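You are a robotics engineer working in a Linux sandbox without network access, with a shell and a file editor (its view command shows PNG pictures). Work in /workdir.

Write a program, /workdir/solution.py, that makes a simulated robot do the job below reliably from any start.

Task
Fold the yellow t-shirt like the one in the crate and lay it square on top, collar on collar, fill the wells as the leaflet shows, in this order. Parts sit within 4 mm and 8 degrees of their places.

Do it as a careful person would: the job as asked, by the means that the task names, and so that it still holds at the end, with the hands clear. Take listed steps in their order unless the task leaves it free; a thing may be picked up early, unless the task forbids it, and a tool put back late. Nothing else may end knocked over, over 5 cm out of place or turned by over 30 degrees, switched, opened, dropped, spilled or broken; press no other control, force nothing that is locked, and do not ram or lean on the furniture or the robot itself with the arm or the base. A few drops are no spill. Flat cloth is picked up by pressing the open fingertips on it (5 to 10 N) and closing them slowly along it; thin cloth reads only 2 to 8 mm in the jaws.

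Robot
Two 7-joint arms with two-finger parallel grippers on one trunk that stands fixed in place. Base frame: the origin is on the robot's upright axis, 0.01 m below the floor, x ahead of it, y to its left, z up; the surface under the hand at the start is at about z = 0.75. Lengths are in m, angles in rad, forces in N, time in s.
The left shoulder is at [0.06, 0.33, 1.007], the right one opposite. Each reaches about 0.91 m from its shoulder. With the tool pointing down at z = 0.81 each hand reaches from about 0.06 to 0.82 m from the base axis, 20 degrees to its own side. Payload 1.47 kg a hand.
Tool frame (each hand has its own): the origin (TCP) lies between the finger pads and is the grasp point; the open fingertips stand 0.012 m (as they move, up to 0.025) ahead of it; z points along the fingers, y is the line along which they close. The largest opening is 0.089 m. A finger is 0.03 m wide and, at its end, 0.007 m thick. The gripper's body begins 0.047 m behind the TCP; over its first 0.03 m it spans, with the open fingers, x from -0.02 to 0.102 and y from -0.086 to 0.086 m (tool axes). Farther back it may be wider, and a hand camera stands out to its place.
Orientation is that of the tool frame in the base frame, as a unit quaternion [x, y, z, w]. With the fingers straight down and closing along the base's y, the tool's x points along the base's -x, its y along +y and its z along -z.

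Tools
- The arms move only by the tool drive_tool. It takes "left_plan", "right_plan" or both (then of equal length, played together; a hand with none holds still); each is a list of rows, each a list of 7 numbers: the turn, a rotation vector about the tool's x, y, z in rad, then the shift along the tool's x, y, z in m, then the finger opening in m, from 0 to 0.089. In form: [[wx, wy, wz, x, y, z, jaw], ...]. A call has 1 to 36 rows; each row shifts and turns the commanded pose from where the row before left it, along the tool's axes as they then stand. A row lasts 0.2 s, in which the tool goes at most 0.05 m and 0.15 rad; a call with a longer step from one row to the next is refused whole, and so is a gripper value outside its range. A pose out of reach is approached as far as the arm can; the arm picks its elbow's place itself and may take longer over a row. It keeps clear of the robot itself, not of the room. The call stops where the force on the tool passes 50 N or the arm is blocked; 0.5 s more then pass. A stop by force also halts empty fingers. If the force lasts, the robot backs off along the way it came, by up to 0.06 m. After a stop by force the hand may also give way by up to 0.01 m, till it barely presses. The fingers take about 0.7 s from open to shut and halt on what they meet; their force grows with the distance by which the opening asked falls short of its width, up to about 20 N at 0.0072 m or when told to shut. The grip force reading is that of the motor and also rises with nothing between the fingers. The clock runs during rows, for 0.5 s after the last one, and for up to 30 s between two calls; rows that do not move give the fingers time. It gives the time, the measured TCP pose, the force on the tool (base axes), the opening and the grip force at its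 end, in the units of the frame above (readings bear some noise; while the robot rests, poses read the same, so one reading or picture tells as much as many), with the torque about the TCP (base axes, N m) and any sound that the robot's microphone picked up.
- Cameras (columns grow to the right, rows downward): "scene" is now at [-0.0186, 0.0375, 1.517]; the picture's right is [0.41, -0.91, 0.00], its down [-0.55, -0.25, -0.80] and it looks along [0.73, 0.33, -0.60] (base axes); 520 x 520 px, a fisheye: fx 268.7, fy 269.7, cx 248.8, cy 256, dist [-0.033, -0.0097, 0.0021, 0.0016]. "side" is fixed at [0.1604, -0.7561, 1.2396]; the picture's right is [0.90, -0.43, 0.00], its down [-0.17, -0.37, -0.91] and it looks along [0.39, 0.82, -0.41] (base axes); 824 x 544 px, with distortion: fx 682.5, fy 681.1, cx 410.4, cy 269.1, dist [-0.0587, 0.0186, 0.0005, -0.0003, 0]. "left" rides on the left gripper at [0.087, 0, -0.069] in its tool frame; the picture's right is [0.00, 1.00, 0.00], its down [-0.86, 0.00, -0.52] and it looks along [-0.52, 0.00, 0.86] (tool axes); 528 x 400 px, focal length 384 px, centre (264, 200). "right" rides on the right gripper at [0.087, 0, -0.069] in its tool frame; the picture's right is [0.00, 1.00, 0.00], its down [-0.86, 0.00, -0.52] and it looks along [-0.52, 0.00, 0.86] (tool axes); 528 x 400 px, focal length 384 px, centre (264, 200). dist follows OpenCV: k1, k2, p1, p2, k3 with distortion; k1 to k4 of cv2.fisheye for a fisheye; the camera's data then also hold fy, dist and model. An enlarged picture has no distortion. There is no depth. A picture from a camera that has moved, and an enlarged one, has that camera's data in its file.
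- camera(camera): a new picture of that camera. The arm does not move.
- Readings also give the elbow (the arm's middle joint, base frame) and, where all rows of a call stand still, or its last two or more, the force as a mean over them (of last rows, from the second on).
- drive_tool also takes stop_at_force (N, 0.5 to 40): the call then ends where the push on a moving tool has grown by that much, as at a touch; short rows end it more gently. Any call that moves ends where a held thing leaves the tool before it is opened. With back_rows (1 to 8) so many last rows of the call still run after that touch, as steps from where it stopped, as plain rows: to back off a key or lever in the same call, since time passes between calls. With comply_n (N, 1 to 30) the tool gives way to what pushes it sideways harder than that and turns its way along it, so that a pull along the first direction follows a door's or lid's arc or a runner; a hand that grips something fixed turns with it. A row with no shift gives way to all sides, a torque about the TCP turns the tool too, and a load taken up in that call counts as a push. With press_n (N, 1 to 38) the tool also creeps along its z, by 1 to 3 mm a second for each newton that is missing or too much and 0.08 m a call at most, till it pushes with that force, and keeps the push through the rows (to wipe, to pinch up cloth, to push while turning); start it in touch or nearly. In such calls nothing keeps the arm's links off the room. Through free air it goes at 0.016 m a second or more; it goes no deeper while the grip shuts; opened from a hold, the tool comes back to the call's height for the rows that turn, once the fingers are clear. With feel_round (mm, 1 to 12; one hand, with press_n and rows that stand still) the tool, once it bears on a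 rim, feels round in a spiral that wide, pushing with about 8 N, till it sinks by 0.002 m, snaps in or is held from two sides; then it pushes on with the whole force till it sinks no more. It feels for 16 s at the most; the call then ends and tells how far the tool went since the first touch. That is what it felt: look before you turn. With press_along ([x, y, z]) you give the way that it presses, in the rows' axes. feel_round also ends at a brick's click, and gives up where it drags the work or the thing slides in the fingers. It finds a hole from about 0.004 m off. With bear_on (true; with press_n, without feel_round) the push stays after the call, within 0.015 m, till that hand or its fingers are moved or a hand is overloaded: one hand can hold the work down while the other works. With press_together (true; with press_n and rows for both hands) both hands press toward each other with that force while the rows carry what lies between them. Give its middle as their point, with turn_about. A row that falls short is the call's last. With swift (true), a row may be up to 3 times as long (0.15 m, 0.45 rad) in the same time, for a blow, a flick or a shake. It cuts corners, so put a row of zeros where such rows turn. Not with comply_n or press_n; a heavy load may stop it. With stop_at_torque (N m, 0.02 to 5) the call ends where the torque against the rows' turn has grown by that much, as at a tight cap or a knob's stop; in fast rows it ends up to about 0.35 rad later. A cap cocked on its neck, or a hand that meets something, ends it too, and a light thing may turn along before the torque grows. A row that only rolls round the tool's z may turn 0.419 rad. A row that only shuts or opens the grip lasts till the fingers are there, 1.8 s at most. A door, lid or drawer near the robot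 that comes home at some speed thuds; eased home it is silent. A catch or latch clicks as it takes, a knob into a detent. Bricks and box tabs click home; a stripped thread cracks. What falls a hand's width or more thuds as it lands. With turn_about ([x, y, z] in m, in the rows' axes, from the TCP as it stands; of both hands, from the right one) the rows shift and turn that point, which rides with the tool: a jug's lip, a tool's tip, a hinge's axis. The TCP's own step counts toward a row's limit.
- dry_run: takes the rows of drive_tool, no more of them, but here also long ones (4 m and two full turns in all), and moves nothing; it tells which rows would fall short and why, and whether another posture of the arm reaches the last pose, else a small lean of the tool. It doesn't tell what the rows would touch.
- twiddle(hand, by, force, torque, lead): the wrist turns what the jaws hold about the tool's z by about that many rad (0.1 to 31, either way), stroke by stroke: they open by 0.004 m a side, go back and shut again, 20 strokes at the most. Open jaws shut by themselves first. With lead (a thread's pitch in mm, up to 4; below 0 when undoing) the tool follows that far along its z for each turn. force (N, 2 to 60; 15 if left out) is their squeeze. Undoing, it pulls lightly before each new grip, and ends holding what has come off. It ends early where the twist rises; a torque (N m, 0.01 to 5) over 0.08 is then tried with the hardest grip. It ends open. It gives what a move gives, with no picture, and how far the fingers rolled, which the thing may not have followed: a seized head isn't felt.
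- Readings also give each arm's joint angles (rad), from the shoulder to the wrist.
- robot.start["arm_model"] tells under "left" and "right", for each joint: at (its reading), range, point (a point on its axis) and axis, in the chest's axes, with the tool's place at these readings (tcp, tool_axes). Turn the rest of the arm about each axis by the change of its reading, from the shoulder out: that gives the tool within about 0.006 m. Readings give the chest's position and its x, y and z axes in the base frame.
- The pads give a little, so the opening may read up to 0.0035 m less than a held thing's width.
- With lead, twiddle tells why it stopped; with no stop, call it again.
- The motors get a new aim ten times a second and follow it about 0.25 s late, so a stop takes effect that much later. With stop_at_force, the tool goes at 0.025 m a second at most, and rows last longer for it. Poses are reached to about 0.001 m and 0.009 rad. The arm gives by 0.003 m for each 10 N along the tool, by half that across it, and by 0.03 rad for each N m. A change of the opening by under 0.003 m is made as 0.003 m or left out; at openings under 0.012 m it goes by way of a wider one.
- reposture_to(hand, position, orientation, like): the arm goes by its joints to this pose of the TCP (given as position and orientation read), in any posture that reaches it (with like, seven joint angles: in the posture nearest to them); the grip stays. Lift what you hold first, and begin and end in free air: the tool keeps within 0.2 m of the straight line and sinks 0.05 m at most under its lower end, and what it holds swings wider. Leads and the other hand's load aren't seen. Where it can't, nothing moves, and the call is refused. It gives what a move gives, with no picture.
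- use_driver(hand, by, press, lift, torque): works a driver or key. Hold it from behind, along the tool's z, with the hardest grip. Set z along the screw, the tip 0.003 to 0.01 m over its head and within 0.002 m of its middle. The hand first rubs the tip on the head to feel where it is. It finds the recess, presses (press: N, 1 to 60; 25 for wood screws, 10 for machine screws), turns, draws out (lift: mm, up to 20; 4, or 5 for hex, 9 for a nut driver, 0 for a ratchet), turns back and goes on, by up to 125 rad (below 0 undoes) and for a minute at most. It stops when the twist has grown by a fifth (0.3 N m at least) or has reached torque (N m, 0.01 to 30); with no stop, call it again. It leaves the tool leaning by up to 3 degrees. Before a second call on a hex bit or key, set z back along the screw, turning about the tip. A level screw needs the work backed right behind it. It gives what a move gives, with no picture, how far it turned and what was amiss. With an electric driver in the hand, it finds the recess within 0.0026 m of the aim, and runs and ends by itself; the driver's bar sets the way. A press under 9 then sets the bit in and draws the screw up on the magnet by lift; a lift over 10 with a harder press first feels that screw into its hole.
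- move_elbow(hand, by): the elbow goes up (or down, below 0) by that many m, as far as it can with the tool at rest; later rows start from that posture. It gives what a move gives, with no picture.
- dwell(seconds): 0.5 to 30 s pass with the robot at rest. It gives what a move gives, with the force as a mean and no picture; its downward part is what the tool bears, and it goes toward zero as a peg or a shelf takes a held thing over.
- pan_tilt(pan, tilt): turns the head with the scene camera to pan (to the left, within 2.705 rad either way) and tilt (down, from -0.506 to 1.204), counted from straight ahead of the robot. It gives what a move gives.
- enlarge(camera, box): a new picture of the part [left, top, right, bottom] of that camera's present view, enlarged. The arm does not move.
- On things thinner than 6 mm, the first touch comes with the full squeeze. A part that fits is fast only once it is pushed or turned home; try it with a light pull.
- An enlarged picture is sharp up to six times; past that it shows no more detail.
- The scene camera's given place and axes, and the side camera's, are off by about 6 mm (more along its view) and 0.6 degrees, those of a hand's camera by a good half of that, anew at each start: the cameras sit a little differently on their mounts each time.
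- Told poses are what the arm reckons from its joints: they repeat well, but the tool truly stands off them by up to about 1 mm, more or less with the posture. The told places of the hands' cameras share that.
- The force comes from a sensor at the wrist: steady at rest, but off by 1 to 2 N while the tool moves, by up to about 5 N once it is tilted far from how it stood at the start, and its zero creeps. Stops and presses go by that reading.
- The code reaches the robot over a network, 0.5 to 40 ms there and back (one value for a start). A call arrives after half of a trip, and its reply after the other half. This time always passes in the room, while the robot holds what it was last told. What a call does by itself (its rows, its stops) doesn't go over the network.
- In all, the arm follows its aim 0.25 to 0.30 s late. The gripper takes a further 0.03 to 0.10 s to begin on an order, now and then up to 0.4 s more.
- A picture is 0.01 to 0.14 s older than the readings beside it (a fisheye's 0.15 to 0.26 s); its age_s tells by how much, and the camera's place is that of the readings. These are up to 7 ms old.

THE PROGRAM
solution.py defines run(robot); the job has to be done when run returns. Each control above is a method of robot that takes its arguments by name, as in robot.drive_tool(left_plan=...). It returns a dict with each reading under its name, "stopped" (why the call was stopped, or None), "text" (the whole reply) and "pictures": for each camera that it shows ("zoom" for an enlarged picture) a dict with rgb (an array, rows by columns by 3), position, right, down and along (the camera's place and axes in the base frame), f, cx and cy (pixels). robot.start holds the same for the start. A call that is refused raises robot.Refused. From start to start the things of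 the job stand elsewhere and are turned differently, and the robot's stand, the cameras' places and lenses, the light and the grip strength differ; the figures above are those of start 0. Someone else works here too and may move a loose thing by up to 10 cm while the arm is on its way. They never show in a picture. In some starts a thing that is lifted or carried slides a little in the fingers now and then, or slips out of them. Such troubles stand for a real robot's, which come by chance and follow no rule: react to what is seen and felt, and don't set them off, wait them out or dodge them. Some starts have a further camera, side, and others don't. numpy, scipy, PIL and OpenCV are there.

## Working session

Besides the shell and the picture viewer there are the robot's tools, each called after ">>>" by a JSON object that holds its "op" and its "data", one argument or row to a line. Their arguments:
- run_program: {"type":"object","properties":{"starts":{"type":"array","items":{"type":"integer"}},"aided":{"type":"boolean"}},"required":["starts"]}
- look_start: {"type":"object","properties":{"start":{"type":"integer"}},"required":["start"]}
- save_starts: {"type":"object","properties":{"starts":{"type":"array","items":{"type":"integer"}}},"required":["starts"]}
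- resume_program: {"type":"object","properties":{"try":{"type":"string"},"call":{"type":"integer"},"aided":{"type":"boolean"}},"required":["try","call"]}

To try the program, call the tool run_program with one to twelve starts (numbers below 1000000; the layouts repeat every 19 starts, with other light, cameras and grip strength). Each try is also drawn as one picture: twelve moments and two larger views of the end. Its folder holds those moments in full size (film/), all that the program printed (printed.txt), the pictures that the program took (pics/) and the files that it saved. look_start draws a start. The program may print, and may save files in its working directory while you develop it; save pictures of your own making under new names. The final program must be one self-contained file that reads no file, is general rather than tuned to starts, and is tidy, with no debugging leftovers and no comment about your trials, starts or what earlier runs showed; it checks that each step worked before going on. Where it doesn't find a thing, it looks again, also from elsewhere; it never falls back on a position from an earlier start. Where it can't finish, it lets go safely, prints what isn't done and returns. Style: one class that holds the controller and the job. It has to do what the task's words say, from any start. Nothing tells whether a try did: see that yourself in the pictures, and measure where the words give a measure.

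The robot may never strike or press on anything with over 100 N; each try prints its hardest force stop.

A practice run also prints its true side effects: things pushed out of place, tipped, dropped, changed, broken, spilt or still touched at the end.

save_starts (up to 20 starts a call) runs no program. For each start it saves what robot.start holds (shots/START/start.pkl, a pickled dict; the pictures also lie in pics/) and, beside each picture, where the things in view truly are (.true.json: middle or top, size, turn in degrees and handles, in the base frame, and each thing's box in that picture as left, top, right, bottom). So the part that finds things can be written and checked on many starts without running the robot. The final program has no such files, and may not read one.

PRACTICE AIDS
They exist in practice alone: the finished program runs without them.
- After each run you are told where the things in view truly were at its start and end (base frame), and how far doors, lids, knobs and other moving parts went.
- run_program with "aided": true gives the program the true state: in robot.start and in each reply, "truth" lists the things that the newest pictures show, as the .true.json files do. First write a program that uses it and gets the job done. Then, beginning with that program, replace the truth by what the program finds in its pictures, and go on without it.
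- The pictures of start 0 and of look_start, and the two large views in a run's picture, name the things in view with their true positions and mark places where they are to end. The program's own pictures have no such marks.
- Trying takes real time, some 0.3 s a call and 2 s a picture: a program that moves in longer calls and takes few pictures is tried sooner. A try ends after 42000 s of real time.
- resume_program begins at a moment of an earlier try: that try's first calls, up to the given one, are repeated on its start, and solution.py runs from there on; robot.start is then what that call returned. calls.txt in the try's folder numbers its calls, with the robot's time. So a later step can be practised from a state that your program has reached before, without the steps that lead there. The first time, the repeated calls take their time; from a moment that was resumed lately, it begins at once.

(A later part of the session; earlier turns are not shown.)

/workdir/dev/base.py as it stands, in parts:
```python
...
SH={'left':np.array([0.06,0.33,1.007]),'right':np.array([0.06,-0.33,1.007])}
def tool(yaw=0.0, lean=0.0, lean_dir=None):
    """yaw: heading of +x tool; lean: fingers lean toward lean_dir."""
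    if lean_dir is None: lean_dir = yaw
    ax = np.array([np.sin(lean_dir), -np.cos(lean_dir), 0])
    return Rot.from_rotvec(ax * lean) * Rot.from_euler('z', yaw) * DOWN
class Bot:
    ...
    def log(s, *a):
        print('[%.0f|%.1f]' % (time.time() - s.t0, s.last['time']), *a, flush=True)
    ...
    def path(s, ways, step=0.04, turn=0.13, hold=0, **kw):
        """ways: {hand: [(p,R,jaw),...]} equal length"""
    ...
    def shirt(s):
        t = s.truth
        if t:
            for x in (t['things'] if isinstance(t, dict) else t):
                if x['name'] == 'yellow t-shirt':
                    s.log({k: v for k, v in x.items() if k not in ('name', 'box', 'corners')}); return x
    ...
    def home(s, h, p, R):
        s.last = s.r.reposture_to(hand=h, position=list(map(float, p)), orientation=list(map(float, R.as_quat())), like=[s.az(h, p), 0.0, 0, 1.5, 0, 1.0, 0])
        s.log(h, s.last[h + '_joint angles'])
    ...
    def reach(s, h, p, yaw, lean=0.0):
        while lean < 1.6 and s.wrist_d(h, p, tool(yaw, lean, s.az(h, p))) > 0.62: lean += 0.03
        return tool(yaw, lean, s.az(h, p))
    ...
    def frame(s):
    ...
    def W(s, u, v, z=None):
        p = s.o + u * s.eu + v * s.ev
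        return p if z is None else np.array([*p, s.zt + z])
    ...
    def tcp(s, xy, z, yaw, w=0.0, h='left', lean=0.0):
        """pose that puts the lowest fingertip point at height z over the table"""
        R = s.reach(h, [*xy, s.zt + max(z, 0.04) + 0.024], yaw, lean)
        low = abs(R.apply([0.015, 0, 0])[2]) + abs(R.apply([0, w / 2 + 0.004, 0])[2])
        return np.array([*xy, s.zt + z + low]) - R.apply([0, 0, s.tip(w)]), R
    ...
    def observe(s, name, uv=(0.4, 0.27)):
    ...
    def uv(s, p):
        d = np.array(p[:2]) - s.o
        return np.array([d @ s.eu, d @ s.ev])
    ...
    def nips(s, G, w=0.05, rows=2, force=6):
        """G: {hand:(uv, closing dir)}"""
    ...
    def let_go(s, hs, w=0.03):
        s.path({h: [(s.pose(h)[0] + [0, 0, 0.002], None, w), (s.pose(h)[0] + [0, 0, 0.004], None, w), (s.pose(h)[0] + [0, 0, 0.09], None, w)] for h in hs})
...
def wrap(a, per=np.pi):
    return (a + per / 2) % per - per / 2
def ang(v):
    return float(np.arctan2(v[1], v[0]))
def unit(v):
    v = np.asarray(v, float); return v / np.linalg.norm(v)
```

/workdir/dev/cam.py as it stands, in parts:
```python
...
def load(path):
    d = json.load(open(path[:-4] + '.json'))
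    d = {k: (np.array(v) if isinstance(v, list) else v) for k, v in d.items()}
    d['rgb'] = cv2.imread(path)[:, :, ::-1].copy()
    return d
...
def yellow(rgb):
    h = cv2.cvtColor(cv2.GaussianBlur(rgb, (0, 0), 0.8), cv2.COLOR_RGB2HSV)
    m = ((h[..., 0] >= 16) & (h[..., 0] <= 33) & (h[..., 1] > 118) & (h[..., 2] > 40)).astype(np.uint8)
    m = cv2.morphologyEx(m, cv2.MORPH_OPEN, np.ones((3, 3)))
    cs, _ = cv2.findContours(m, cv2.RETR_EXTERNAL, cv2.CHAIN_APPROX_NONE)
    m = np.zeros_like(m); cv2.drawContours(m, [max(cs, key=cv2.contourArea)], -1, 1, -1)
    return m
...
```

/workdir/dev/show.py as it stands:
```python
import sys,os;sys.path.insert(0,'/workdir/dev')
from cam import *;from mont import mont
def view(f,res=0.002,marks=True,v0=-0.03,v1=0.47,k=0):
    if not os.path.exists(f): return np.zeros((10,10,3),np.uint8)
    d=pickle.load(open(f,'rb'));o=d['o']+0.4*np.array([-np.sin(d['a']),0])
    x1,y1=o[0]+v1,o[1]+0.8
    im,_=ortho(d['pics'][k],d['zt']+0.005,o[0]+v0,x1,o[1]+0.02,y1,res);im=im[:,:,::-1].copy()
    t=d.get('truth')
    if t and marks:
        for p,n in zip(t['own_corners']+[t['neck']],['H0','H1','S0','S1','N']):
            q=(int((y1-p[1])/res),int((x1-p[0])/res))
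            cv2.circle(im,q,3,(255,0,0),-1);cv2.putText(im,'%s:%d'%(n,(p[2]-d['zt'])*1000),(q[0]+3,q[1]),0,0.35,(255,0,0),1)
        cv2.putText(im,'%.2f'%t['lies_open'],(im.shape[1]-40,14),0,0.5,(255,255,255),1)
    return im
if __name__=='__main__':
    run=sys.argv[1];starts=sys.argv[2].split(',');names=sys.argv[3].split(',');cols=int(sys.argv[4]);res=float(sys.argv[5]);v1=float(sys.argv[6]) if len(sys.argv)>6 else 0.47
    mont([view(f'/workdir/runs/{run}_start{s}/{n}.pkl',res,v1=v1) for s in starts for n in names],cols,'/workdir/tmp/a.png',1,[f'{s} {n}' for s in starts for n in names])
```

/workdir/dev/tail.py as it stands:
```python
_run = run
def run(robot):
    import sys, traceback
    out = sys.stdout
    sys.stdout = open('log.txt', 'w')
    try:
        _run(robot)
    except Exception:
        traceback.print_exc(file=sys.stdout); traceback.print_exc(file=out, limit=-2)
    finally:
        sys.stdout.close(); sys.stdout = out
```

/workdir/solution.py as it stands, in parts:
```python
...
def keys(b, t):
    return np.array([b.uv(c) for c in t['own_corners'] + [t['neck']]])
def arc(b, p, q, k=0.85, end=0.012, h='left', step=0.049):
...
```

View /workdir/tmp/a.png

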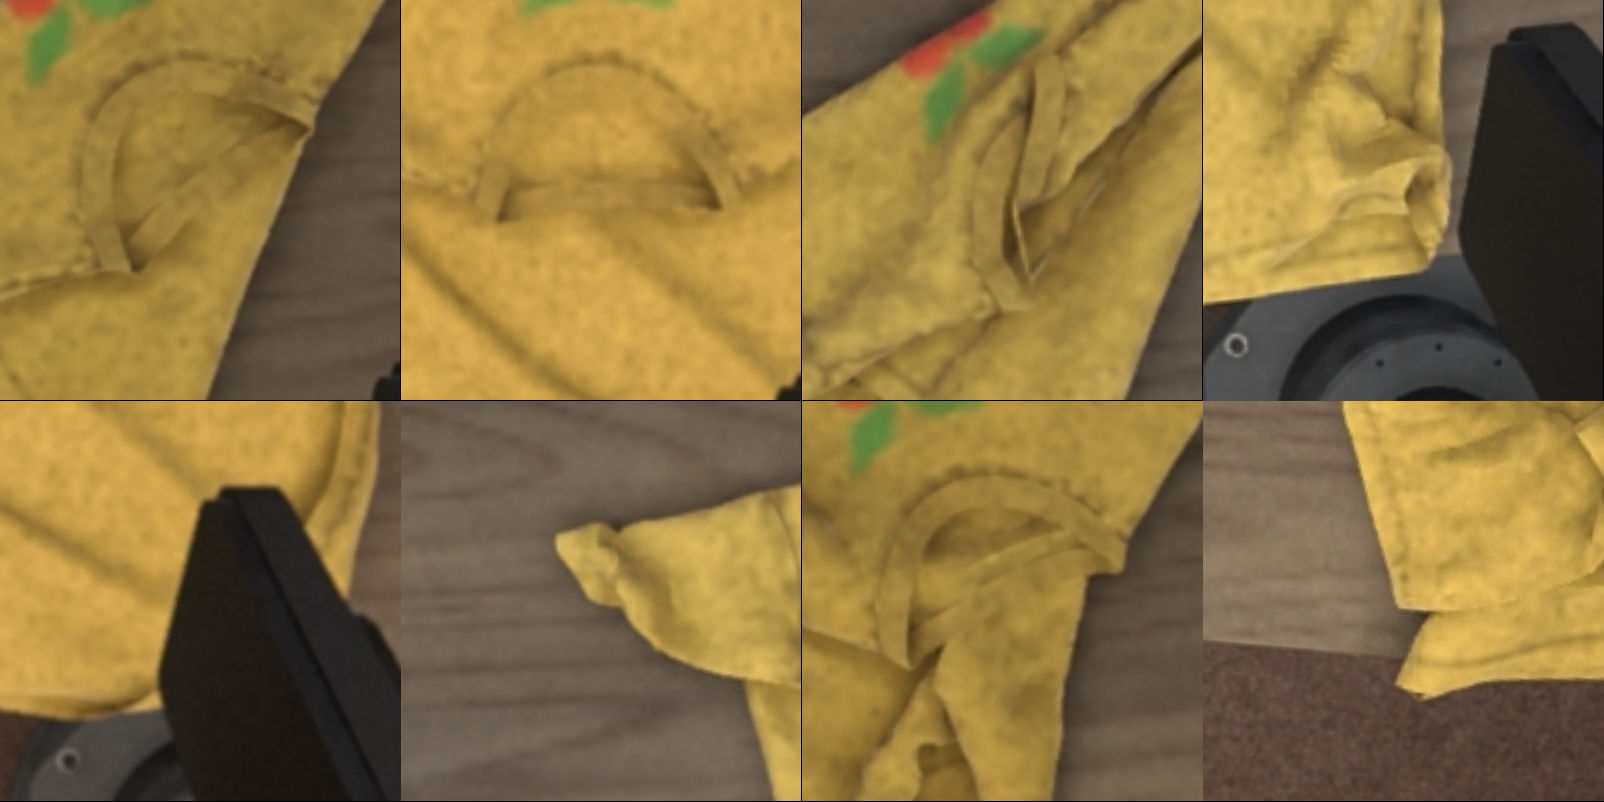

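```bash
cd /workdir; python - <<'EOF'
s=open('dev/cam.py').read()
s=s.replace("m = ((h[..., 0] >= 16) & (h[..., 0] <= 33) & (h[..., 1] > 118) & (h[..., 2] > 40)).astype(np.uint8)",
"H, S = h[..., 0], h[..., 1]\n    y = ((H >= 16) & (H <= 33) & (S > 118) & (h[..., 2] > 40)).astype(np.uint8)\n    near = cv2.morphologyEx(y, cv2.MORPH_CLOSE, cv2.getStructuringElement(cv2.MORPH_ELLIPSE, (81, 81)))\n    m = y | (cv2.dilate(near, np.ones((7, 7))) & (((H > 27) & (H < 80) & (S > 70)) | (((H < 16) | (H > 170)) & (S > 125))))")
open('dev/cam.py','w').write(s)
s=open('dev/base.py').read()
s=s.replace('''        R = s.reach(h, [*xy, s.zt + max(z, 0.04) + 0.024], yaw, lean)
''','''        xy = np.array(xy, float); d = xy - SH[h][:2]; xy -= unit(d) * max(0, np.linalg.norm(d) - 0.845)
        R = s.reach(h, [*(xy - 0.01 * unit(d)), s.zt + max(z, 0.04) + 0.024], yaw, lean)
''')
open('dev/base.py','w').write(s)
EOF
cat > dev/e7.py <<'EOF'
TPL = np.array([[-0.175, 0], [0.175, 0], [0.265, 0.37], [-0.265, 0.37], [0, 0.45]])
def rot(a): return np.array([[np.cos(a), -np.sin(a)], [np.sin(a), np.cos(a)]])
def rigid(A, B):
    a, b = A - A.mean(0), B - B.mean(0)
    Q = rot(np.arctan2((a[:, 0] * b[:, 1] - a[:, 1] * b[:, 0]).sum(), (a * b).sum()))
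    return lambda p: (np.array(p) - A.mean(0)) @ Q.T + B.mean(0)
def keys(b, t):
    return np.array([b.uv(c) - [0, max(0, b.zt - c[2])] for c in t['own_corners'] + [t['neck']]])
def move(b, g, d, w, q, top=None, stroke=None, end=0.01, h='left', force=5):
    if not b.nips({h: (g, d)}, w, 1, force=force):
        b.let_go([h]); return False
    top = 0.42 * np.linalg.norm(q - g) if top is None else top; y = b.yaws[h]
    pts = [(g + (q - g) * f, end + top * z) for f, z in [(0.04, 0.25), (0.18, 0.65), (0.5, 1), (0.82, 0.65), (1, 0)]]
    b.path({h: [b.tcp(b.W(*x), z, y, h=h) for x, z in pts]}, step=0.049); b.st(h)
    if stroke is None:
        b.let_go([h])
    else:
        b.path({h: [(*b.tcp(b.W(*q), 0.008, y, 0.02, h), 0.02), b.tcp(b.W(*q), 0.007, y, 0.02, h), b.tcp(b.W(*(q + stroke)), 0.007, y, 0.02, h), b.tcp(b.W(*(q + stroke)), 0.09, y, 0.02, h)]}, step=0.03)
    return True
def first(b, robot, uc, dy):
    b.truth = robot.start['truth']; t = b.shirt()
    m = np.array(t['centre'][:2]); c = np.array(t['own_corners'][3][:2])
    a = ang(c - m) - np.arctan2(145, -10)
    b.home('right', [0.4, -0.35, 1.1], tool(0, 0.3))
    b.home('left', [0.5, 0.35, 1.15], tool(0, 0.54))
    b.last = robot.pan_tilt(pan=0.6, tilt=0.8)
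    g = m + rot(a) @ [-0.012, 0.135]; yaw = wrap(a)
    b.nips({'left': (b.uv(g), [np.cos(a - b.a), -np.sin(a - b.a)])}, 0.06, 1)
    e = np.array([uc - 0.28, 0.38]); d = np.array([np.cos(0.47), -np.sin(0.47)]); y = b.a + 0.47 + dy
    b.path({'left': [b.tcp(g, 0.1, yaw), b.tcp(b.W(*(e + 0.56 * d)), 0.58, y), b.tcp(b.W(*(e + 0.32 * d)), 0.29, y), b.tcp(b.W(*(e + 0.08 * d)), 0.04, y), b.tcp(b.W(*e), 0.012, y)]}, step=0.1, turn=0.3, swift=True); b.st()
    b.let_go(['left'])
def run(robot):
    b = Bot(robot); b.frame()
    k = [5, 8, 12, 13, 15, 16, 18, 24, 27, 31, 34, 35].index(b.start)
    first(b, robot, 0.42, 0.4 * (k // 6))
    st = (lambda d: 0.05 * unit(d)) if k % 2 else (lambda d: None)
    M = np.array([1, -1])
    C = keys(b, b.observe('s1'))
    f = rigid(TPL[[1, 3]], C[[1, 3]]); wing = rigid(TPL[[2, 4]] * M, C[[2, 4]]); wing0 = wing
    wing = lambda p: wing0(np.array(p) * M) - wing0(TPL[2] * M) + C[2]
    x, d, w, top = [([0.258, 0.36], [0.85, -0.5], 0.05, 0.15), ([0.225, 0.39], [0.5, 0.85], 0.04, 0.2), ([0.11, 0.425], [0.25, 1], 0.03, 0.16)][k % 3]
    x = np.array(x)
    move(b, wing(x), wing(x + d) - wing(x), w, f(x + [0.01, 0.01]), top, st(f(x + d) - f(x)))
    C = keys(b, b.observe('s2'))
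    f = rigid(TPL[1:4], C[1:4]); q = f(TPL[0]); p = C[0]
    out = unit(q - p); bis = unit(f(TPL[0] + [-1, -1]) - q); b0 = bis; bis = bis - 2 * (bis @ out) * out
    move(b, p - 0.014 * bis, bis, 0.035, q + 0.01 * b0, None, st(b0))
    C = keys(b, b.observe('s3'))
    f = rigid(TPL[:4], C[:4]); up = f([0, 1]) - f([0, 0])
    if np.linalg.norm(f(TPL[4]) - C[4]) > 0.05:
        move(b, C[4] + 0.014 * up, up, 0.035, f(TPL[4] + [0, 0.01]), None, st(up))
    for n in (4, 5):
        C = keys(b, b.observe('s%d' % n))
        f = rigid(TPL, C); c = f([0, 0.25])
        e = [np.linalg.norm(f(TPL[i]) - c) - np.linalg.norm(C[i] - c) for i in range(4)]; i = int(np.argmax(e)); b.log(np.round(e, 3))
        d = unit(f(TPL[i]) - c)
        move(b, C[i] - 0.01 * d, d, 0.05, f(TPL[i]) + 0.03 * d, 0.03, st(d))
    b.observe('s6')
EOF
cat dev/cam.py dev/base.py dev/e7.py dev/tail.py > solution.py
```

```text
(no output)
```

>>> {"op": "run_program", "data": {
  "starts": [5,8,12,13,15,16,18,24,27,31,34,35],
  "aided": true
}}

```text
start 5: the program ran to its end; ended at 123 s after 81 calls; force stops 0; side effects: none; picture: runs/009_start5/film.png
truly, at the start (base frame, m): yellow t-shirt middle [0.538, 0.395, 0.775], its own corners (two of the hem, then the upper outer ends) [[0.483, 0.374, 0.754], [0.511, 0.419, 0.751], [0.547, 0.361, 0.75], [0.542, 0.541, 0.756]], the middle of its top edge [0.58, 0.431, 0.751], 21% lying open; coffee tin middle [0.506, -0.328, 0.796], turned 65.0 degrees; honey jar middle [0.484, -0.128, 0.781], turned -164.0 degrees; nut tin middle [0.595, -0.529, 0.777], turned 84.0 degrees; soap carton middle [0.477, -0.244, 0.784], turned -68.0 degrees; folded yellow t-shirt middle [0.708, -0.233, 0.767], turned -88.0 degrees; gift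 crate middle [0.713, -0.282, 0.767], turned -87.0 degrees
truly, at the end (base frame, m): yellow t-shirt middle [0.597, 0.225, 0.758], its own corners (two of the hem, then the upper outer ends) [[0.421, 0.052, 0.759], [0.376, 0.306, 0.72], [0.591, 0.472, 0.765], [0.774, 0.041, 0.759]], the middle of its top edge [0.645, 0.264, 0.775], 60% lying open; coffee tin middle [0.506, -0.328, 0.796], turned 65.0 degrees; honey jar middle [0.484, -0.128, 0.781], turned -164.0 degrees; nut tin middle [0.595, -0.529, 0.777], turned 84.0 degrees; soap carton middle [0.477, -0.244, 0.784], turned -68.0 degrees

start 8: the program ran to its end; ended at 142 s after 82 calls; force stops 0; side effects: none; picture: runs/009_start8/film.png
truly, at the start (base frame, m): yellow t-shirt middle [0.677, 0.432, 0.76], its own corners (two of the hem, then the upper outer ends) [[0.619, 0.421, 0.739], [0.654, 0.462, 0.735], [0.68, 0.398, 0.734], [0.706, 0.576, 0.74]], the middle of its top edge [0.724, 0.462, 0.735], 20% lying open; coffee tin middle [0.507, -0.034, 0.781], turned 165.0 degrees; honey jar middle [0.474, -0.312, 0.766], turned 176.0 degrees; nut tin middle [0.489, -0.451, 0.761], turned 61.0 degrees; soap carton middle [0.504, -0.11, 0.768], turned -134.0 degrees; folded yellow t-shirt middle [0.704, -0.153, 0.752], turned -92.0 degrees; gift crate middle [0.706, -0.203, 0.751], turned -91.0 degrees
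truly, at the end (base frame, m): yellow t-shirt middle [0.528, 0.542, 0.712], its own corners (two of the hem, then the upper outer ends) [[0.439, 0.453, 0.528], [0.44, 0.753, 0.613], [0.639, 0.733, 0.749], [0.482, 0.301, 0.739]], the middle of its top edge [0.647, 0.521, 0.751], 49% lying open; coffee tin middle [0.507, -0.034, 0.781], turned 165.0 degrees; honey jar middle [0.474, -0.312, 0.766], turned 176.0 degrees; nut tin middle [0.489, -0.451, 0.761], turned 61.0 degrees; soap carton middle [0.504, -0.11, 0.768], turned -134.0 degrees

start 12: the program ran to its end; ended at 132 s after 82 calls; force stops 0; side effects: none; picture: runs/009_start12/film.png
truly, at the start (base frame, m): yellow t-shirt middle [0.618, 0.437, 0.761], its own corners (two of the hem, then the upper outer ends) [[0.559, 0.428, 0.74], [0.597, 0.467, 0.737], [0.619, 0.402, 0.736], [0.654, 0.578, 0.742]], the middle of its top edge [0.667, 0.463, 0.737], 20% lying open; coffee tin middle [0.539, -0.23, 0.782], turned -155.0 degrees; honey jar middle [0.549, -0.112, 0.767], turned 104.0 degrees; nut tin middle [0.532, -0.397, 0.763], turned -76.0 degrees; soap carton middle [0.554, -0.036, 0.77], turned 80.0 degrees; gift crate middle [0.748, -0.157, 0.753], turned -90.0 degrees; folded yellow t-shirt middle [0.744, -0.108, 0.753], turned -90.0 degrees
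truly, at the end (base frame, m): yellow t-shirt middle [0.635, 0.592, 0.74], its own corners (two of the hem, then the upper outer ends) [[0.443, 0.531, 0.662], [0.494, 0.827, 0.737], [0.653, 0.768, 0.761], [0.676, 0.318, 0.744]], the middle of its top edge [0.747, 0.546, 0.754], 68% lying open; coffee tin middle [0.539, -0.23, 0.782], turned -155.0 degrees; honey jar middle [0.549, -0.112, 0.767], turned 104.0 degrees; nut tin middle [0.532, -0.397, 0.763], turned -76.0 degrees; soap carton middle [0.554, -0.036, 0.77], turned 80.0 degrees

start 13: the program ran to its end; ended at 128 s after 82 calls; force stops 0; side effects: none; picture: runs/009_start13/film.png
truly, at the start (base frame, m): yellow t-shirt middle [0.67, 0.317, 0.764], its own corners (two of the hem, then the upper outer ends) [[0.611, 0.313, 0.743], [0.65, 0.349, 0.74], [0.669, 0.282, 0.739], [0.715, 0.456, 0.745]], the middle of its top edge [0.72, 0.341, 0.74], 21% lying open; coffee tin middle [0.466, -0.247, 0.785], turned -179.0 degrees; honey jar middle [0.444, -0.131, 0.77], turned -75.0 degrees; nut tin middle [0.41, -0.386, 0.766], turned -109.0 degrees; soap carton middle [0.461, -0.025, 0.773], turned 100.0 degrees; folded yellow t-shirt middle [0.664, -0.228, 0.756], turned -96.0 degrees; gift crate middle [0.663, -0.278, 0.756], turned -95.0 degrees
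truly, at the end (base frame, m): yellow t-shirt middle [0.543, 0.349, 0.734], its own corners (two of the hem, then the upper outer ends) [[0.419, 0.304, 0.647], [0.417, 0.484, 0.654], [0.635, 0.553, 0.75], [0.558, 0.083, 0.745]], the middle of its top edge [0.646, 0.323, 0.756], 53% lying open; coffee tin middle [0.466, -0.247, 0.785], turned -179.0 degrees; honey jar middle [0.444, -0.131, 0.77], turned -75.0 degrees; nut tin middle [0.41, -0.386, 0.766], turned -109.0 degrees; soap carton middle [0.461, -0.025, 0.773], turned 100.0 degrees; gift crate middle [0.663, -0.278, 0.756], turned -95.0 degrees

start 15: the program ran to its end; ended at 130 s after 82 calls; force stops 0; side effects: farm tee on the floor; picture: runs/009_start15/film.png
truly, at the start (base frame, m): yellow t-shirt middle [0.639, 0.482, 0.775], its own corners (two of the hem, then the upper outer ends) [[0.589, 0.449, 0.754], [0.607, 0.5, 0.75], [0.655, 0.451, 0.75], [0.612, 0.625, 0.756]], the middle of its top edge [0.672, 0.527, 0.75], 20% lying open; coffee tin middle [0.524, -0.252, 0.796], turned -132.0 degrees; honey jar middle [0.527, -0.062, 0.781], turned 51.0 degrees; nut tin middle [0.542, -0.396, 0.777], turned 108.0 degrees; soap carton middle [0.551, -0.134, 0.784], turned -106.0 degrees; folded yellow t-shirt middle [0.741, -0.117, 0.767], turned -84.0 degrees; gift crate middle [0.75, -0.166, 0.767], turned -84.0 degrees
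truly, at the end (base frame, m): yellow t-shirt middle [0.412, 0.638, 0.025], its own corners (two of the hem, then the upper outer ends) [[0.495, 0.596, 0.012], [0.378, 0.79, 0.01], [0.333, 0.828, 0.018], [0.476, 0.415, 0.024]], the middle of its top edge [0.377, 0.581, 0.053], 31% lying open; coffee tin middle [0.524, -0.252, 0.796], turned -132.0 degrees; honey jar middle [0.527, -0.062, 0.781], turned 51.0 degrees; nut tin middle [0.542, -0.396, 0.777], turned 108.0 degrees; soap carton middle [0.551, -0.134, 0.784], turned -106.0 degrees
Traceback (most recent call last):
  File "solution.py", line 208, in observe
    m = yellow(at(0 * h + 0.004))
  File "solution.py", line 34, in yellow
    m = np.zeros_like(m); cv2.drawContours(m, [max(cs, key=cv2.contourArea)], -1, 1, -1)
                                               ~~~^^^^^^^^^^^^^^^^^^^^^^^^^
ValueError: max() iterable argument is empty

start 16: the program ran to its end; ended at 129 s after 82 calls; force stops 0; side effects: none; picture: runs/009_start16/film.png
truly, at the start (base frame, m): yellow t-shirt middle [0.749, 0.433, 0.762], its own corners (two of the hem, then the upper outer ends) [[0.69, 0.421, 0.741], [0.726, 0.462, 0.737], [0.752, 0.398, 0.736], [0.777, 0.576, 0.742]], the middle of its top edge [0.796, 0.462, 0.737], 20% lying open; coffee tin middle [0.473, -0.254, 0.783], turned 105.0 degrees; honey jar middle [0.522, -0.085, 0.768], turned -67.0 degrees; nut tin middle [0.495, -0.425, 0.763], turned 93.0 degrees; soap carton middle [0.525, -0.177, 0.77], turned -113.0 degrees; folded yellow t-shirt middle [0.721, -0.213, 0.754], turned -96.0 degrees; gift crate middle [0.718, -0.262, 0.753], turned -96.0 degrees
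truly, at the end (base frame, m): yellow t-shirt middle [0.616, 0.137, 0.73], its own corners (two of the hem, then the upper outer ends) [[0.451, 0.025, 0.657], [0.489, 0.269, 0.614], [0.717, 0.392, 0.743], [0.682, -0.087, 0.742]], the middle of its top edge [0.822, 0.137, 0.745], 69% lying open; coffee tin middle [0.473, -0.254, 0.783], turned 105.0 degrees; honey jar middle [0.522, -0.085, 0.768], turned -67.0 degrees; nut tin middle [0.495, -0.425, 0.763], turned 93.0 degrees; soap carton middle [0.525, -0.177, 0.77], turned -113.0 degrees

start 18: the program ran to its end; ended at 133 s after 82 calls; force stops 0; side effects: none; picture: runs/009_start18/film.png
truly, at the start (base frame, m): yellow t-shirt middle [0.765, 0.374, 0.758], its own corners (two of the hem, then the upper outer ends) [[0.713, 0.346, 0.737], [0.734, 0.395, 0.733], [0.778, 0.342, 0.733], [0.75, 0.519, 0.739]], the middle of its top edge [0.801, 0.416, 0.733], 20% lying open; coffee tin middle [0.542, -0.307, 0.779], turned -84.0 degrees; honey jar middle [0.545, -0.045, 0.764], turned -33.0 degrees; nut tin middle [0.521, -0.49, 0.76], turned -94.0 degrees; soap carton middle [0.53, -0.183, 0.767], turned 57.0 degrees; gift crate middle [0.75, -0.266, 0.75], turned -95.0 degrees; folded yellow t-shirt middle [0.751, -0.216, 0.75], turned -95.0 degrees
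truly, at the end (base frame, m): yellow t-shirt middle [0.692, 0.374, 0.731], its own corners (two of the hem, then the upper outer ends) [[0.493, 0.22, 0.668], [0.519, 0.542, 0.653], [0.809, 0.626, 0.753], [0.812, 0.12, 0.738]], the middle of its top edge [0.807, 0.389, 0.749], 72% lying open; coffee tin middle [0.542, -0.307, 0.779], turned -84.0 degrees; honey jar middle [0.545, -0.045, 0.764], turned -33.0 degrees; nut tin middle [0.521, -0.49, 0.76], turned -94.0 degrees; soap carton middle [0.53, -0.183, 0.767], turned 57.0 degrees

start 24: the program ran to its end; ended at 128 s after 82 calls; force stops 0; side effects: none; picture: runs/009_start24/film.png
truly, at the start (base frame, m): yellow t-shirt middle [0.538, 0.395, 0.77], its own corners (two of the hem, then the upper outer ends) [[0.483, 0.374, 0.749], [0.511, 0.419, 0.745], [0.547, 0.361, 0.745], [0.542, 0.541, 0.751]], the middle of its top edge [0.58, 0.431, 0.745], 21% lying open; coffee tin middle [0.506, -0.328, 0.791], turned 65.0 degrees; honey jar middle [0.484, -0.128, 0.776], turned -164.0 degrees; nut tin middle [0.595, -0.529, 0.772], turned 84.0 degrees; soap carton middle [0.477, -0.244, 0.779], turned -68.0 degrees; gift crate middle [0.713, -0.282, 0.762], turned -87.0 degrees; folded yellow t-shirt middle [0.708, -0.233, 0.762], turned -88.0 degrees
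truly, at the end (base frame, m): yellow t-shirt middle [0.56, 0.329, 0.747], its own corners (two of the hem, then the upper outer ends) [[0.391, 0.245, 0.667], [0.365, 0.467, 0.697], [0.718, 0.561, 0.747], [0.634, 0.081, 0.764]], the middle of its top edge [0.641, 0.348, 0.753], 62% lying open; coffee tin middle [0.506, -0.328, 0.791], turned 65.0 degrees; honey jar middle [0.484, -0.128, 0.776], turned -164.0 degrees; nut tin middle [0.595, -0.529, 0.772], turned 84.0 degrees; soap carton middle [0.477, -0.244, 0.779], turned -68.0 degrees

start 27: the program ran to its end; ended at 136 s after 82 calls; force stops 0; side effects: none; picture: runs/009_start27/film.png
truly, at the start (base frame, m): yellow t-shirt middle [0.677, 0.432, 0.768], its own corners (two of the hem, then the upper outer ends) [[0.619, 0.421, 0.748], [0.654, 0.462, 0.744], [0.68, 0.398, 0.743], [0.706, 0.576, 0.749]], the middle of its top edge [0.724, 0.462, 0.744], 20% lying open; coffee tin middle [0.507, -0.034, 0.789], turned 165.0 degrees; honey jar middle [0.474, -0.312, 0.774], turned 176.0 degrees; nut tin middle [0.489, -0.451, 0.77], turned 61.0 degrees; soap carton middle [0.504, -0.11, 0.777], turned -134.0 degrees; gift crate middle [0.706, -0.203, 0.76], turned -91.0 degrees; folded yellow t-shirt middle [0.704, -0.153, 0.76], turned -92.0 degrees
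truly, at the end (base frame, m): yellow t-shirt middle [0.684, 0.472, 0.749], its own corners (two of the hem, then the upper outer ends) [[0.431, 0.372, 0.75], [0.498, 0.671, 0.753], [0.789, 0.659, 0.76], [0.713, 0.226, 0.77]], the middle of its top edge [0.798, 0.481, 0.755], 75% lying open; coffee tin middle [0.507, -0.034, 0.789], turned 165.0 degrees; honey jar middle [0.474, -0.312, 0.774], turned 176.0 degrees; nut tin middle [0.489, -0.451, 0.77], turned 61.0 degrees; soap carton middle [0.504, -0.11, 0.777], turned -134.0 degrees

start 31: the program ran to its end; ended at 139 s after 82 calls; force stops 0; side effects: none; picture: runs/009_start31/film.png
truly, at the start (base frame, m): yellow t-shirt middle [0.618, 0.437, 0.759], its own corners (two of the hem, then the upper outer ends) [[0.559, 0.428, 0.738], [0.597, 0.467, 0.734], [0.619, 0.402, 0.733], [0.654, 0.578, 0.739]], the middle of its top edge [0.667, 0.463, 0.734], 20% lying open; coffee tin middle [0.539, -0.23, 0.78], turned -155.0 degrees; honey jar middle [0.549, -0.112, 0.765], turned 104.0 degrees; nut tin middle [0.532, -0.397, 0.76], turned -76.0 degrees; soap carton middle [0.554, -0.036, 0.767], turned 80.0 degrees; folded yellow t-shirt middle [0.744, -0.108, 0.751], turned -90.0 degrees; gift crate middle [0.748, -0.157, 0.75], turned -90.0 degrees
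truly, at the end (base frame, m): yellow t-shirt middle [0.615, 0.467, 0.729], its own corners (two of the hem, then the upper outer ends) [[0.447, 0.241, 0.7], [0.44, 0.551, 0.606], [0.614, 0.72, 0.755], [0.803, 0.266, 0.741]], the middle of its top edge [0.789, 0.535, 0.736], 74% lying open; coffee tin middle [0.539, -0.23, 0.78], turned -155.0 degrees; honey jar middle [0.549, -0.112, 0.765], turned 104.0 degrees; nut tin middle [0.532, -0.397, 0.76], turned -76.0 degrees; soap carton middle [0.554, -0.036, 0.767], turned 80.0 degrees

start 34: the program ran to its end; ended at 132 s after 81 calls; force stops 0; side effects: none; picture: runs/009_start34/film.png
truly, at the start (base frame, m): yellow t-shirt middle [0.639, 0.482, 0.768], its own corners (two of the hem, then the upper outer ends) [[0.589, 0.449, 0.747], [0.607, 0.5, 0.743], [0.655, 0.451, 0.742], [0.612, 0.625, 0.748]], the middle of its top edge [0.672, 0.527, 0.743], 20% lying open; coffee tin middle [0.524, -0.252, 0.789], turned -132.0 degrees; honey jar middle [0.527, -0.062, 0.774], turned 51.0 degrees; nut tin middle [0.542, -0.396, 0.769], turned 108.0 degrees; soap carton middle [0.551, -0.134, 0.776], turned -106.0 degrees; gift crate middle [0.75, -0.166, 0.759], turned -84.0 degrees; folded yellow t-shirt middle [0.741, -0.117, 0.76], turned -84.0 degrees
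truly, at the end (base frame, m): yellow t-shirt middle [0.555, 0.337, 0.738], its own corners (two of the hem, then the upper outer ends) [[0.406, 0.127, 0.697], [0.382, 0.418, 0.617], [0.586, 0.609, 0.758], [0.743, 0.15, 0.749]], the middle of its top edge [0.666, 0.401, 0.756], 65% lying open; coffee tin middle [0.524, -0.252, 0.789], turned -132.0 degrees; honey jar middle [0.527, -0.062, 0.774], turned 51.0 degrees; nut tin middle [0.542, -0.396, 0.769], turned 108.0 degrees; soap carton middle [0.551, -0.134, 0.776], turned -106.0 degrees

start 35: the program ran to its end; ended at 138 s after 82 calls; force stops 0; side effects: none; picture: runs/009_start35/film.png
truly, at the start (base frame, m): yellow t-shirt middle [0.749, 0.433, 0.774], its own corners (two of the hem, then the upper outer ends) [[0.69, 0.421, 0.753], [0.726, 0.462, 0.749], [0.752, 0.398, 0.748], [0.777, 0.576, 0.754]], the middle of its top edge [0.796, 0.462, 0.749], 20% lying open; coffee tin middle [0.473, -0.254, 0.795], turned 105.0 degrees; honey jar middle [0.522, -0.085, 0.78], turned -67.0 degrees; nut tin middle [0.495, -0.425, 0.775], turned 93.0 degrees; soap carton middle [0.525, -0.177, 0.782], turned -113.0 degrees
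truly, at the end (base frame, m): yellow t-shirt middle [0.814, 0.484, 0.755], its own corners (two of the hem, then the upper outer ends) [[0.647, 0.279, 0.755], [0.562, 0.532, 0.749], [0.827, 0.69, 0.748], [0.968, 0.283, 0.756]], the middle of its top edge [0.913, 0.552, 0.753], 68% lying open; coffee tin middle [0.473, -0.254, 0.795], turned 105.0 degrees; honey jar middle [0.522, -0.085, 0.78], turned -67.0 degrees; nut tin middle [0.495, -0.425, 0.775], turned 93.0 degrees; soap carton middle [0.525, -0.177, 0.782], turned -113.0 degrees
```

```bash
cd /workdir; cat > dev/w.sh <<'EOF'
for d in $(ls -d runs/$1_start* | sort -t t -k3 -n); do echo ${d#*start} $(grep -A2 nips $d/log.txt | grep -o 'w 0.0[01].*' | awk '{print $2}') $(grep -c STOP $d/log.txt); done
EOF
sh dev/w.sh 009; python dev/show.py 009 5,8,12,13,15,16 s1,s2,s3,s4,s5,s6 6 0.0024 0.52; cp tmp/a.png tmp/b.png;  python dev/show.py 009 18,24,27,31,34,35 s1,s2,s3,s4,s5,s6 6 0.0024 0.52
```

```text
5 0.0021 0.0029 0.004 0.0051 0.0044 0
8 0.002 0.0043 0.0023 0.0066 0.0047 0.0047 0
12 0.0023 0.0053 0.0046 0.0057 0.0053 0.0057 0
13 0.0024 0.0041 0.0024 0.0048 0.0053 0.0048 0
15 0.0022 0.0041 0.0048 0.0037 0.0111 0.0067 0
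16 0.0026 0.0032 0.0019 0.0029 0.0058 0.0038 0
18 0.0023 0.0037 0.0044 0.0037 0.0023 0.0037 0
24 0.0023 0.0033 0.0023 0.0043 0.004 0.005 0
27 0.0024 0.0031 0.0029 0.0031 0.0048 0.0031 0
31 0.002 0.0031 0.0054 0.0054 0.0054 0.0031 0
34 0.0026 0.0035 0.0067 0.0064 0.0032 0
35 0.0023 0.0023 0.0028 0.0048 0.0069 0.0071 0
```

View /workdir/tmp/b.png

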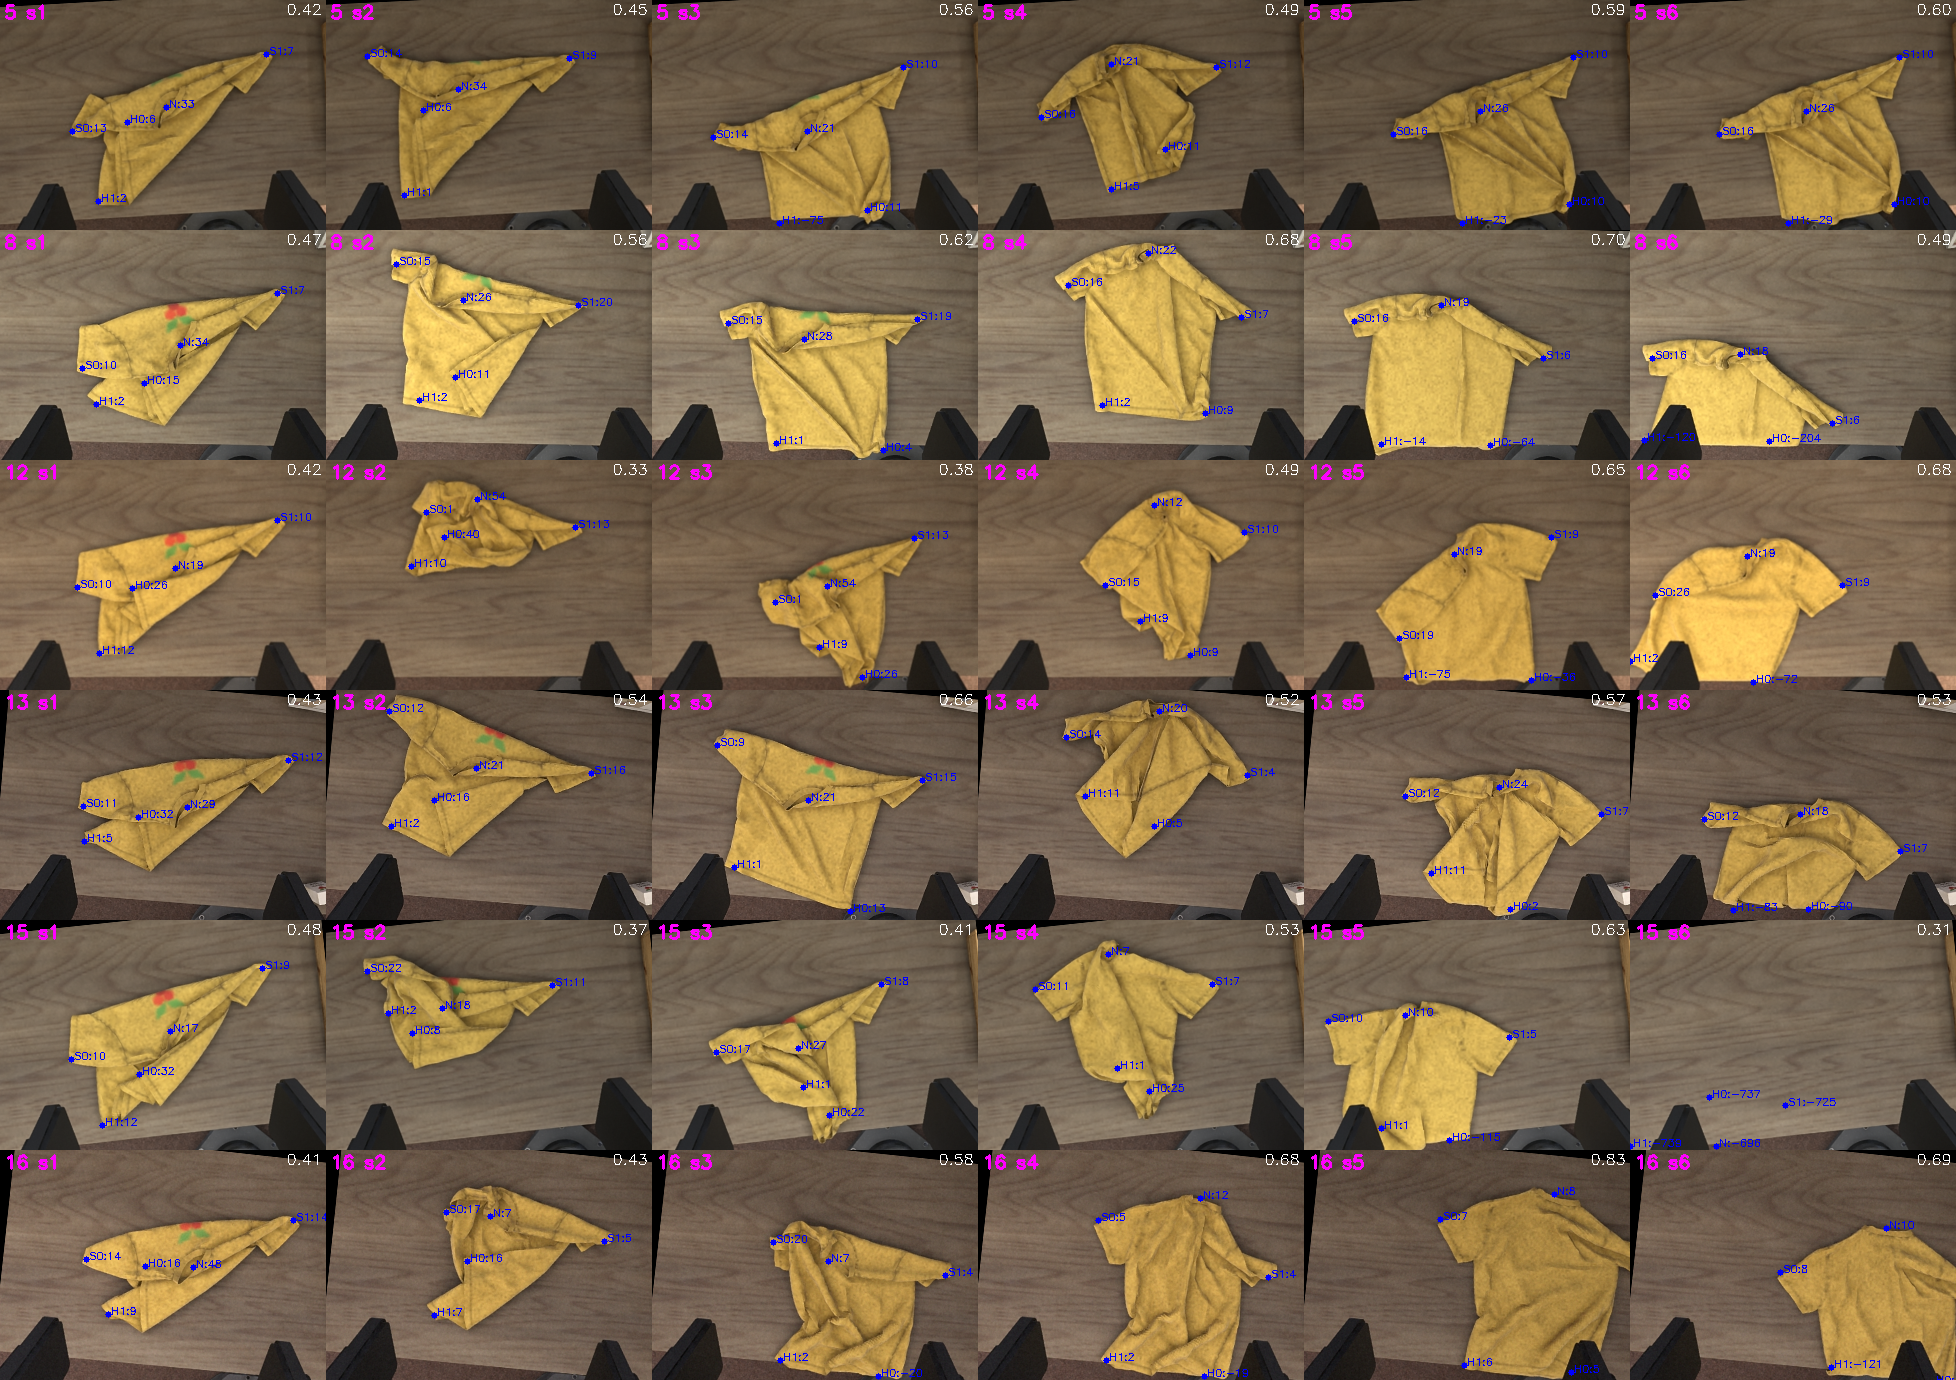

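View /workdir/tmp/a.png

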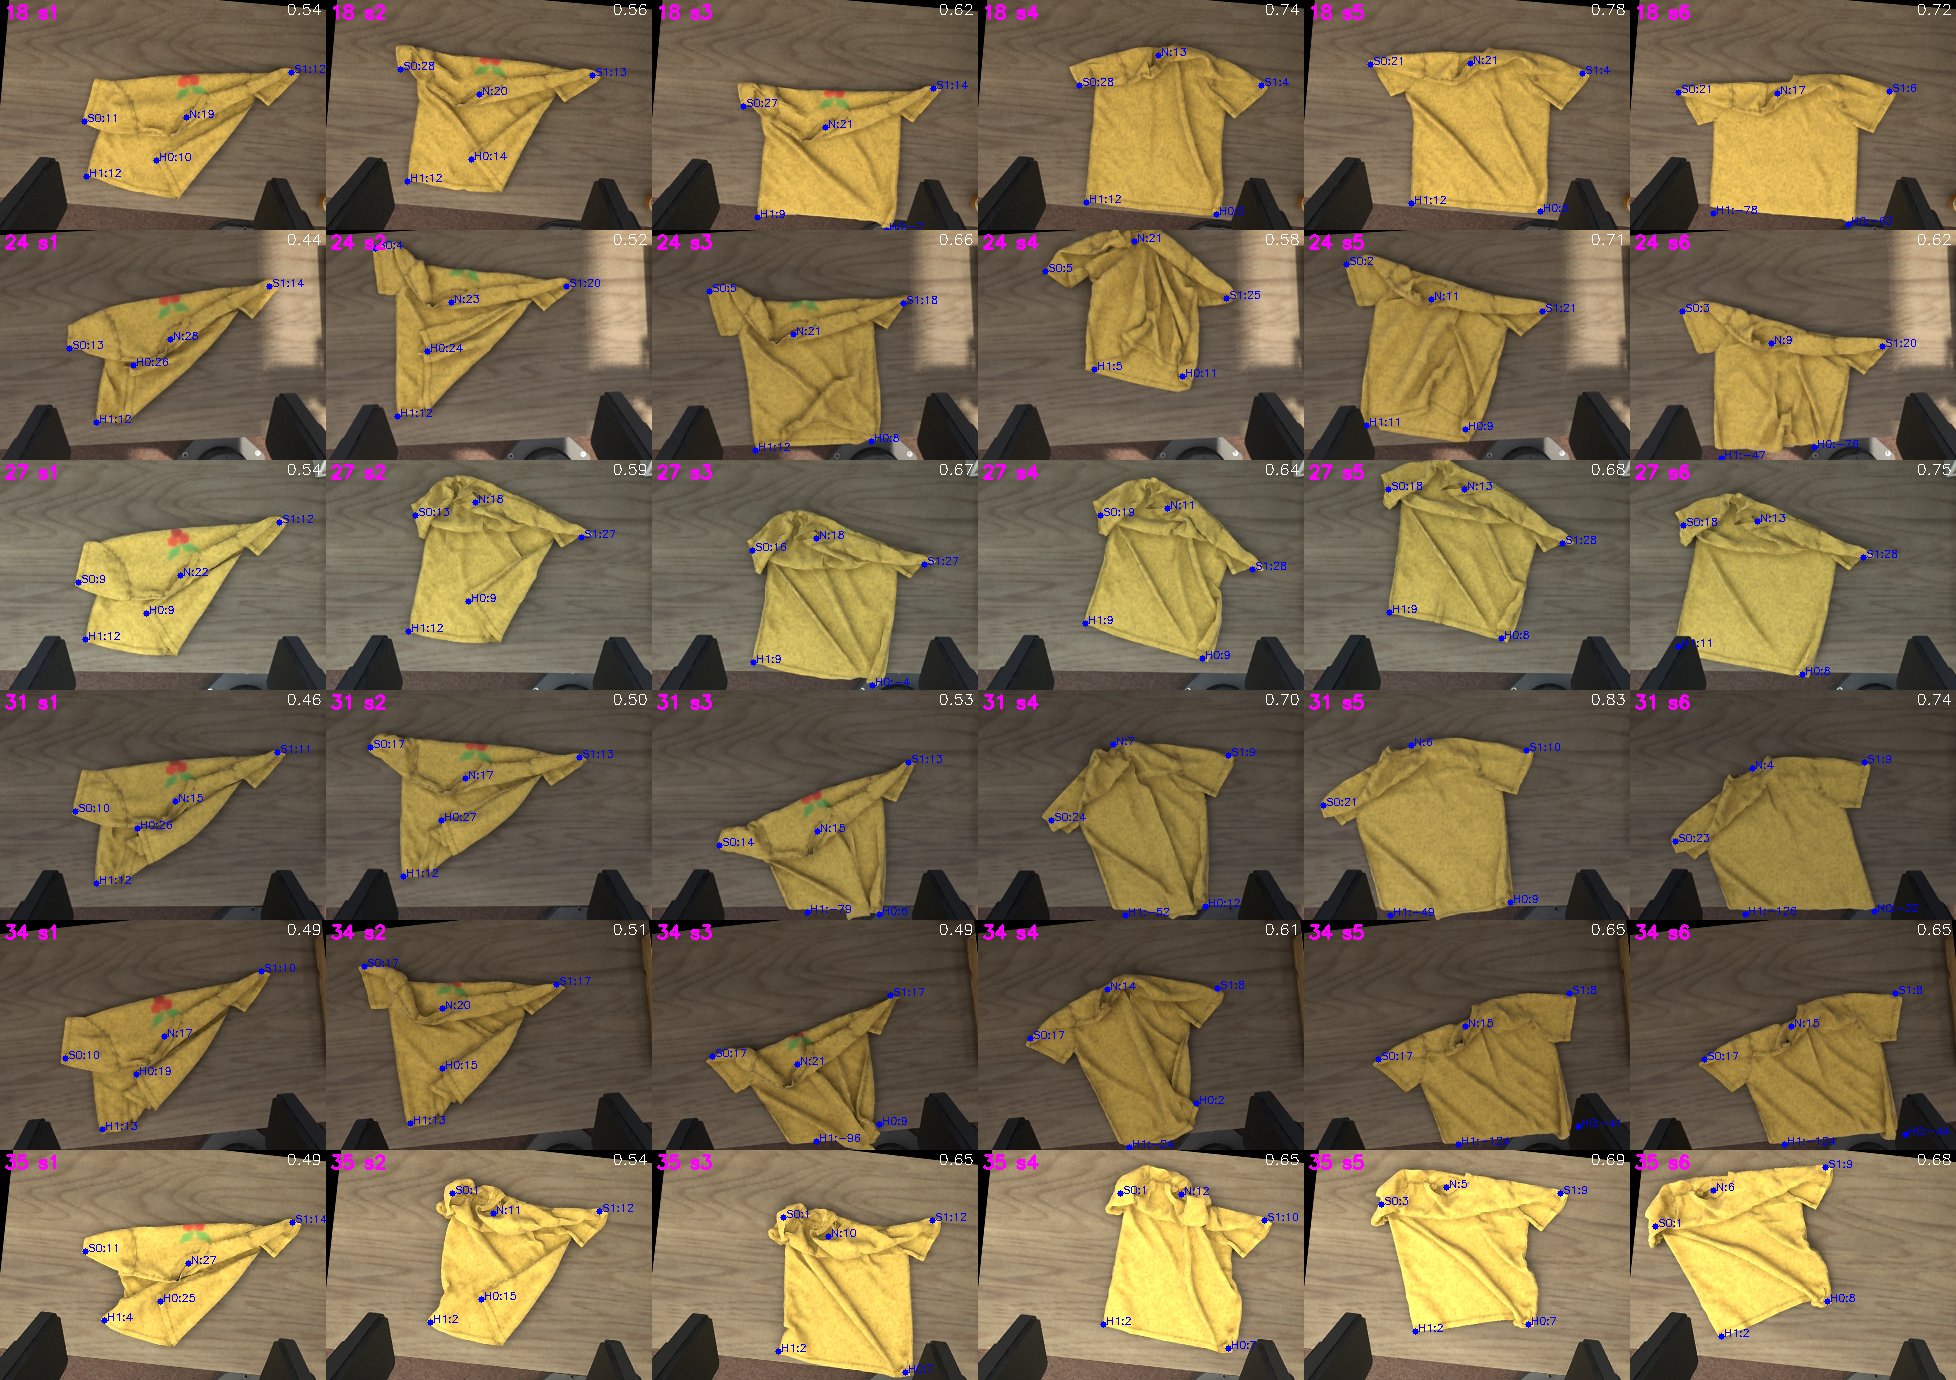

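```bash
cd /workdir; python - <<'EOF'
import sys;sys.path.insert(0,'dev')
from cam import *
D=[]
for f in glob.glob('runs/00[789]_*/s?.pkl'):
    t=pickle.load(open(f,'rb'))['truth']
    if t: 
        C=np.array(t['own_corners']+[t['neck']]);D.append(np.linalg.norm(C[:,None]-C[None],axis=-1))
D=np.array(D);print(len(D))
for p in (100,90,75):print(np.round(np.percentile(D,p,axis=0),3))
EOF
python dev/hm.py 009:16:s5 009:31:s5 009:18:s5 009:18:s4 009:15:s5 009:27:s6 009:8:s5 009:34:s5
```

```text
155
[[0.    0.342 0.539 0.395 0.452]
 [0.342 0.    0.409 0.564 0.493]
 [0.539 0.409 0.    0.524 0.287]
 [0.395 0.564 0.524 0.    0.286]
 [0.452 0.493 0.287 0.286 0.   ]]
[[0.    0.307 0.474 0.385 0.373]
 [0.307 0.    0.334 0.552 0.391]
 [0.474 0.334 0.    0.511 0.263]
 [0.385 0.552 0.511 0.    0.278]
 [0.373 0.391 0.263 0.278 0.   ]]
[[0.    0.286 0.426 0.373 0.291]
 [0.286 0.    0.295 0.529 0.324]
 [0.426 0.295 0.    0.506 0.247]
 [0.373 0.529 0.506 0.    0.274]
 [0.291 0.324 0.247 0.274 0.   ]]
```

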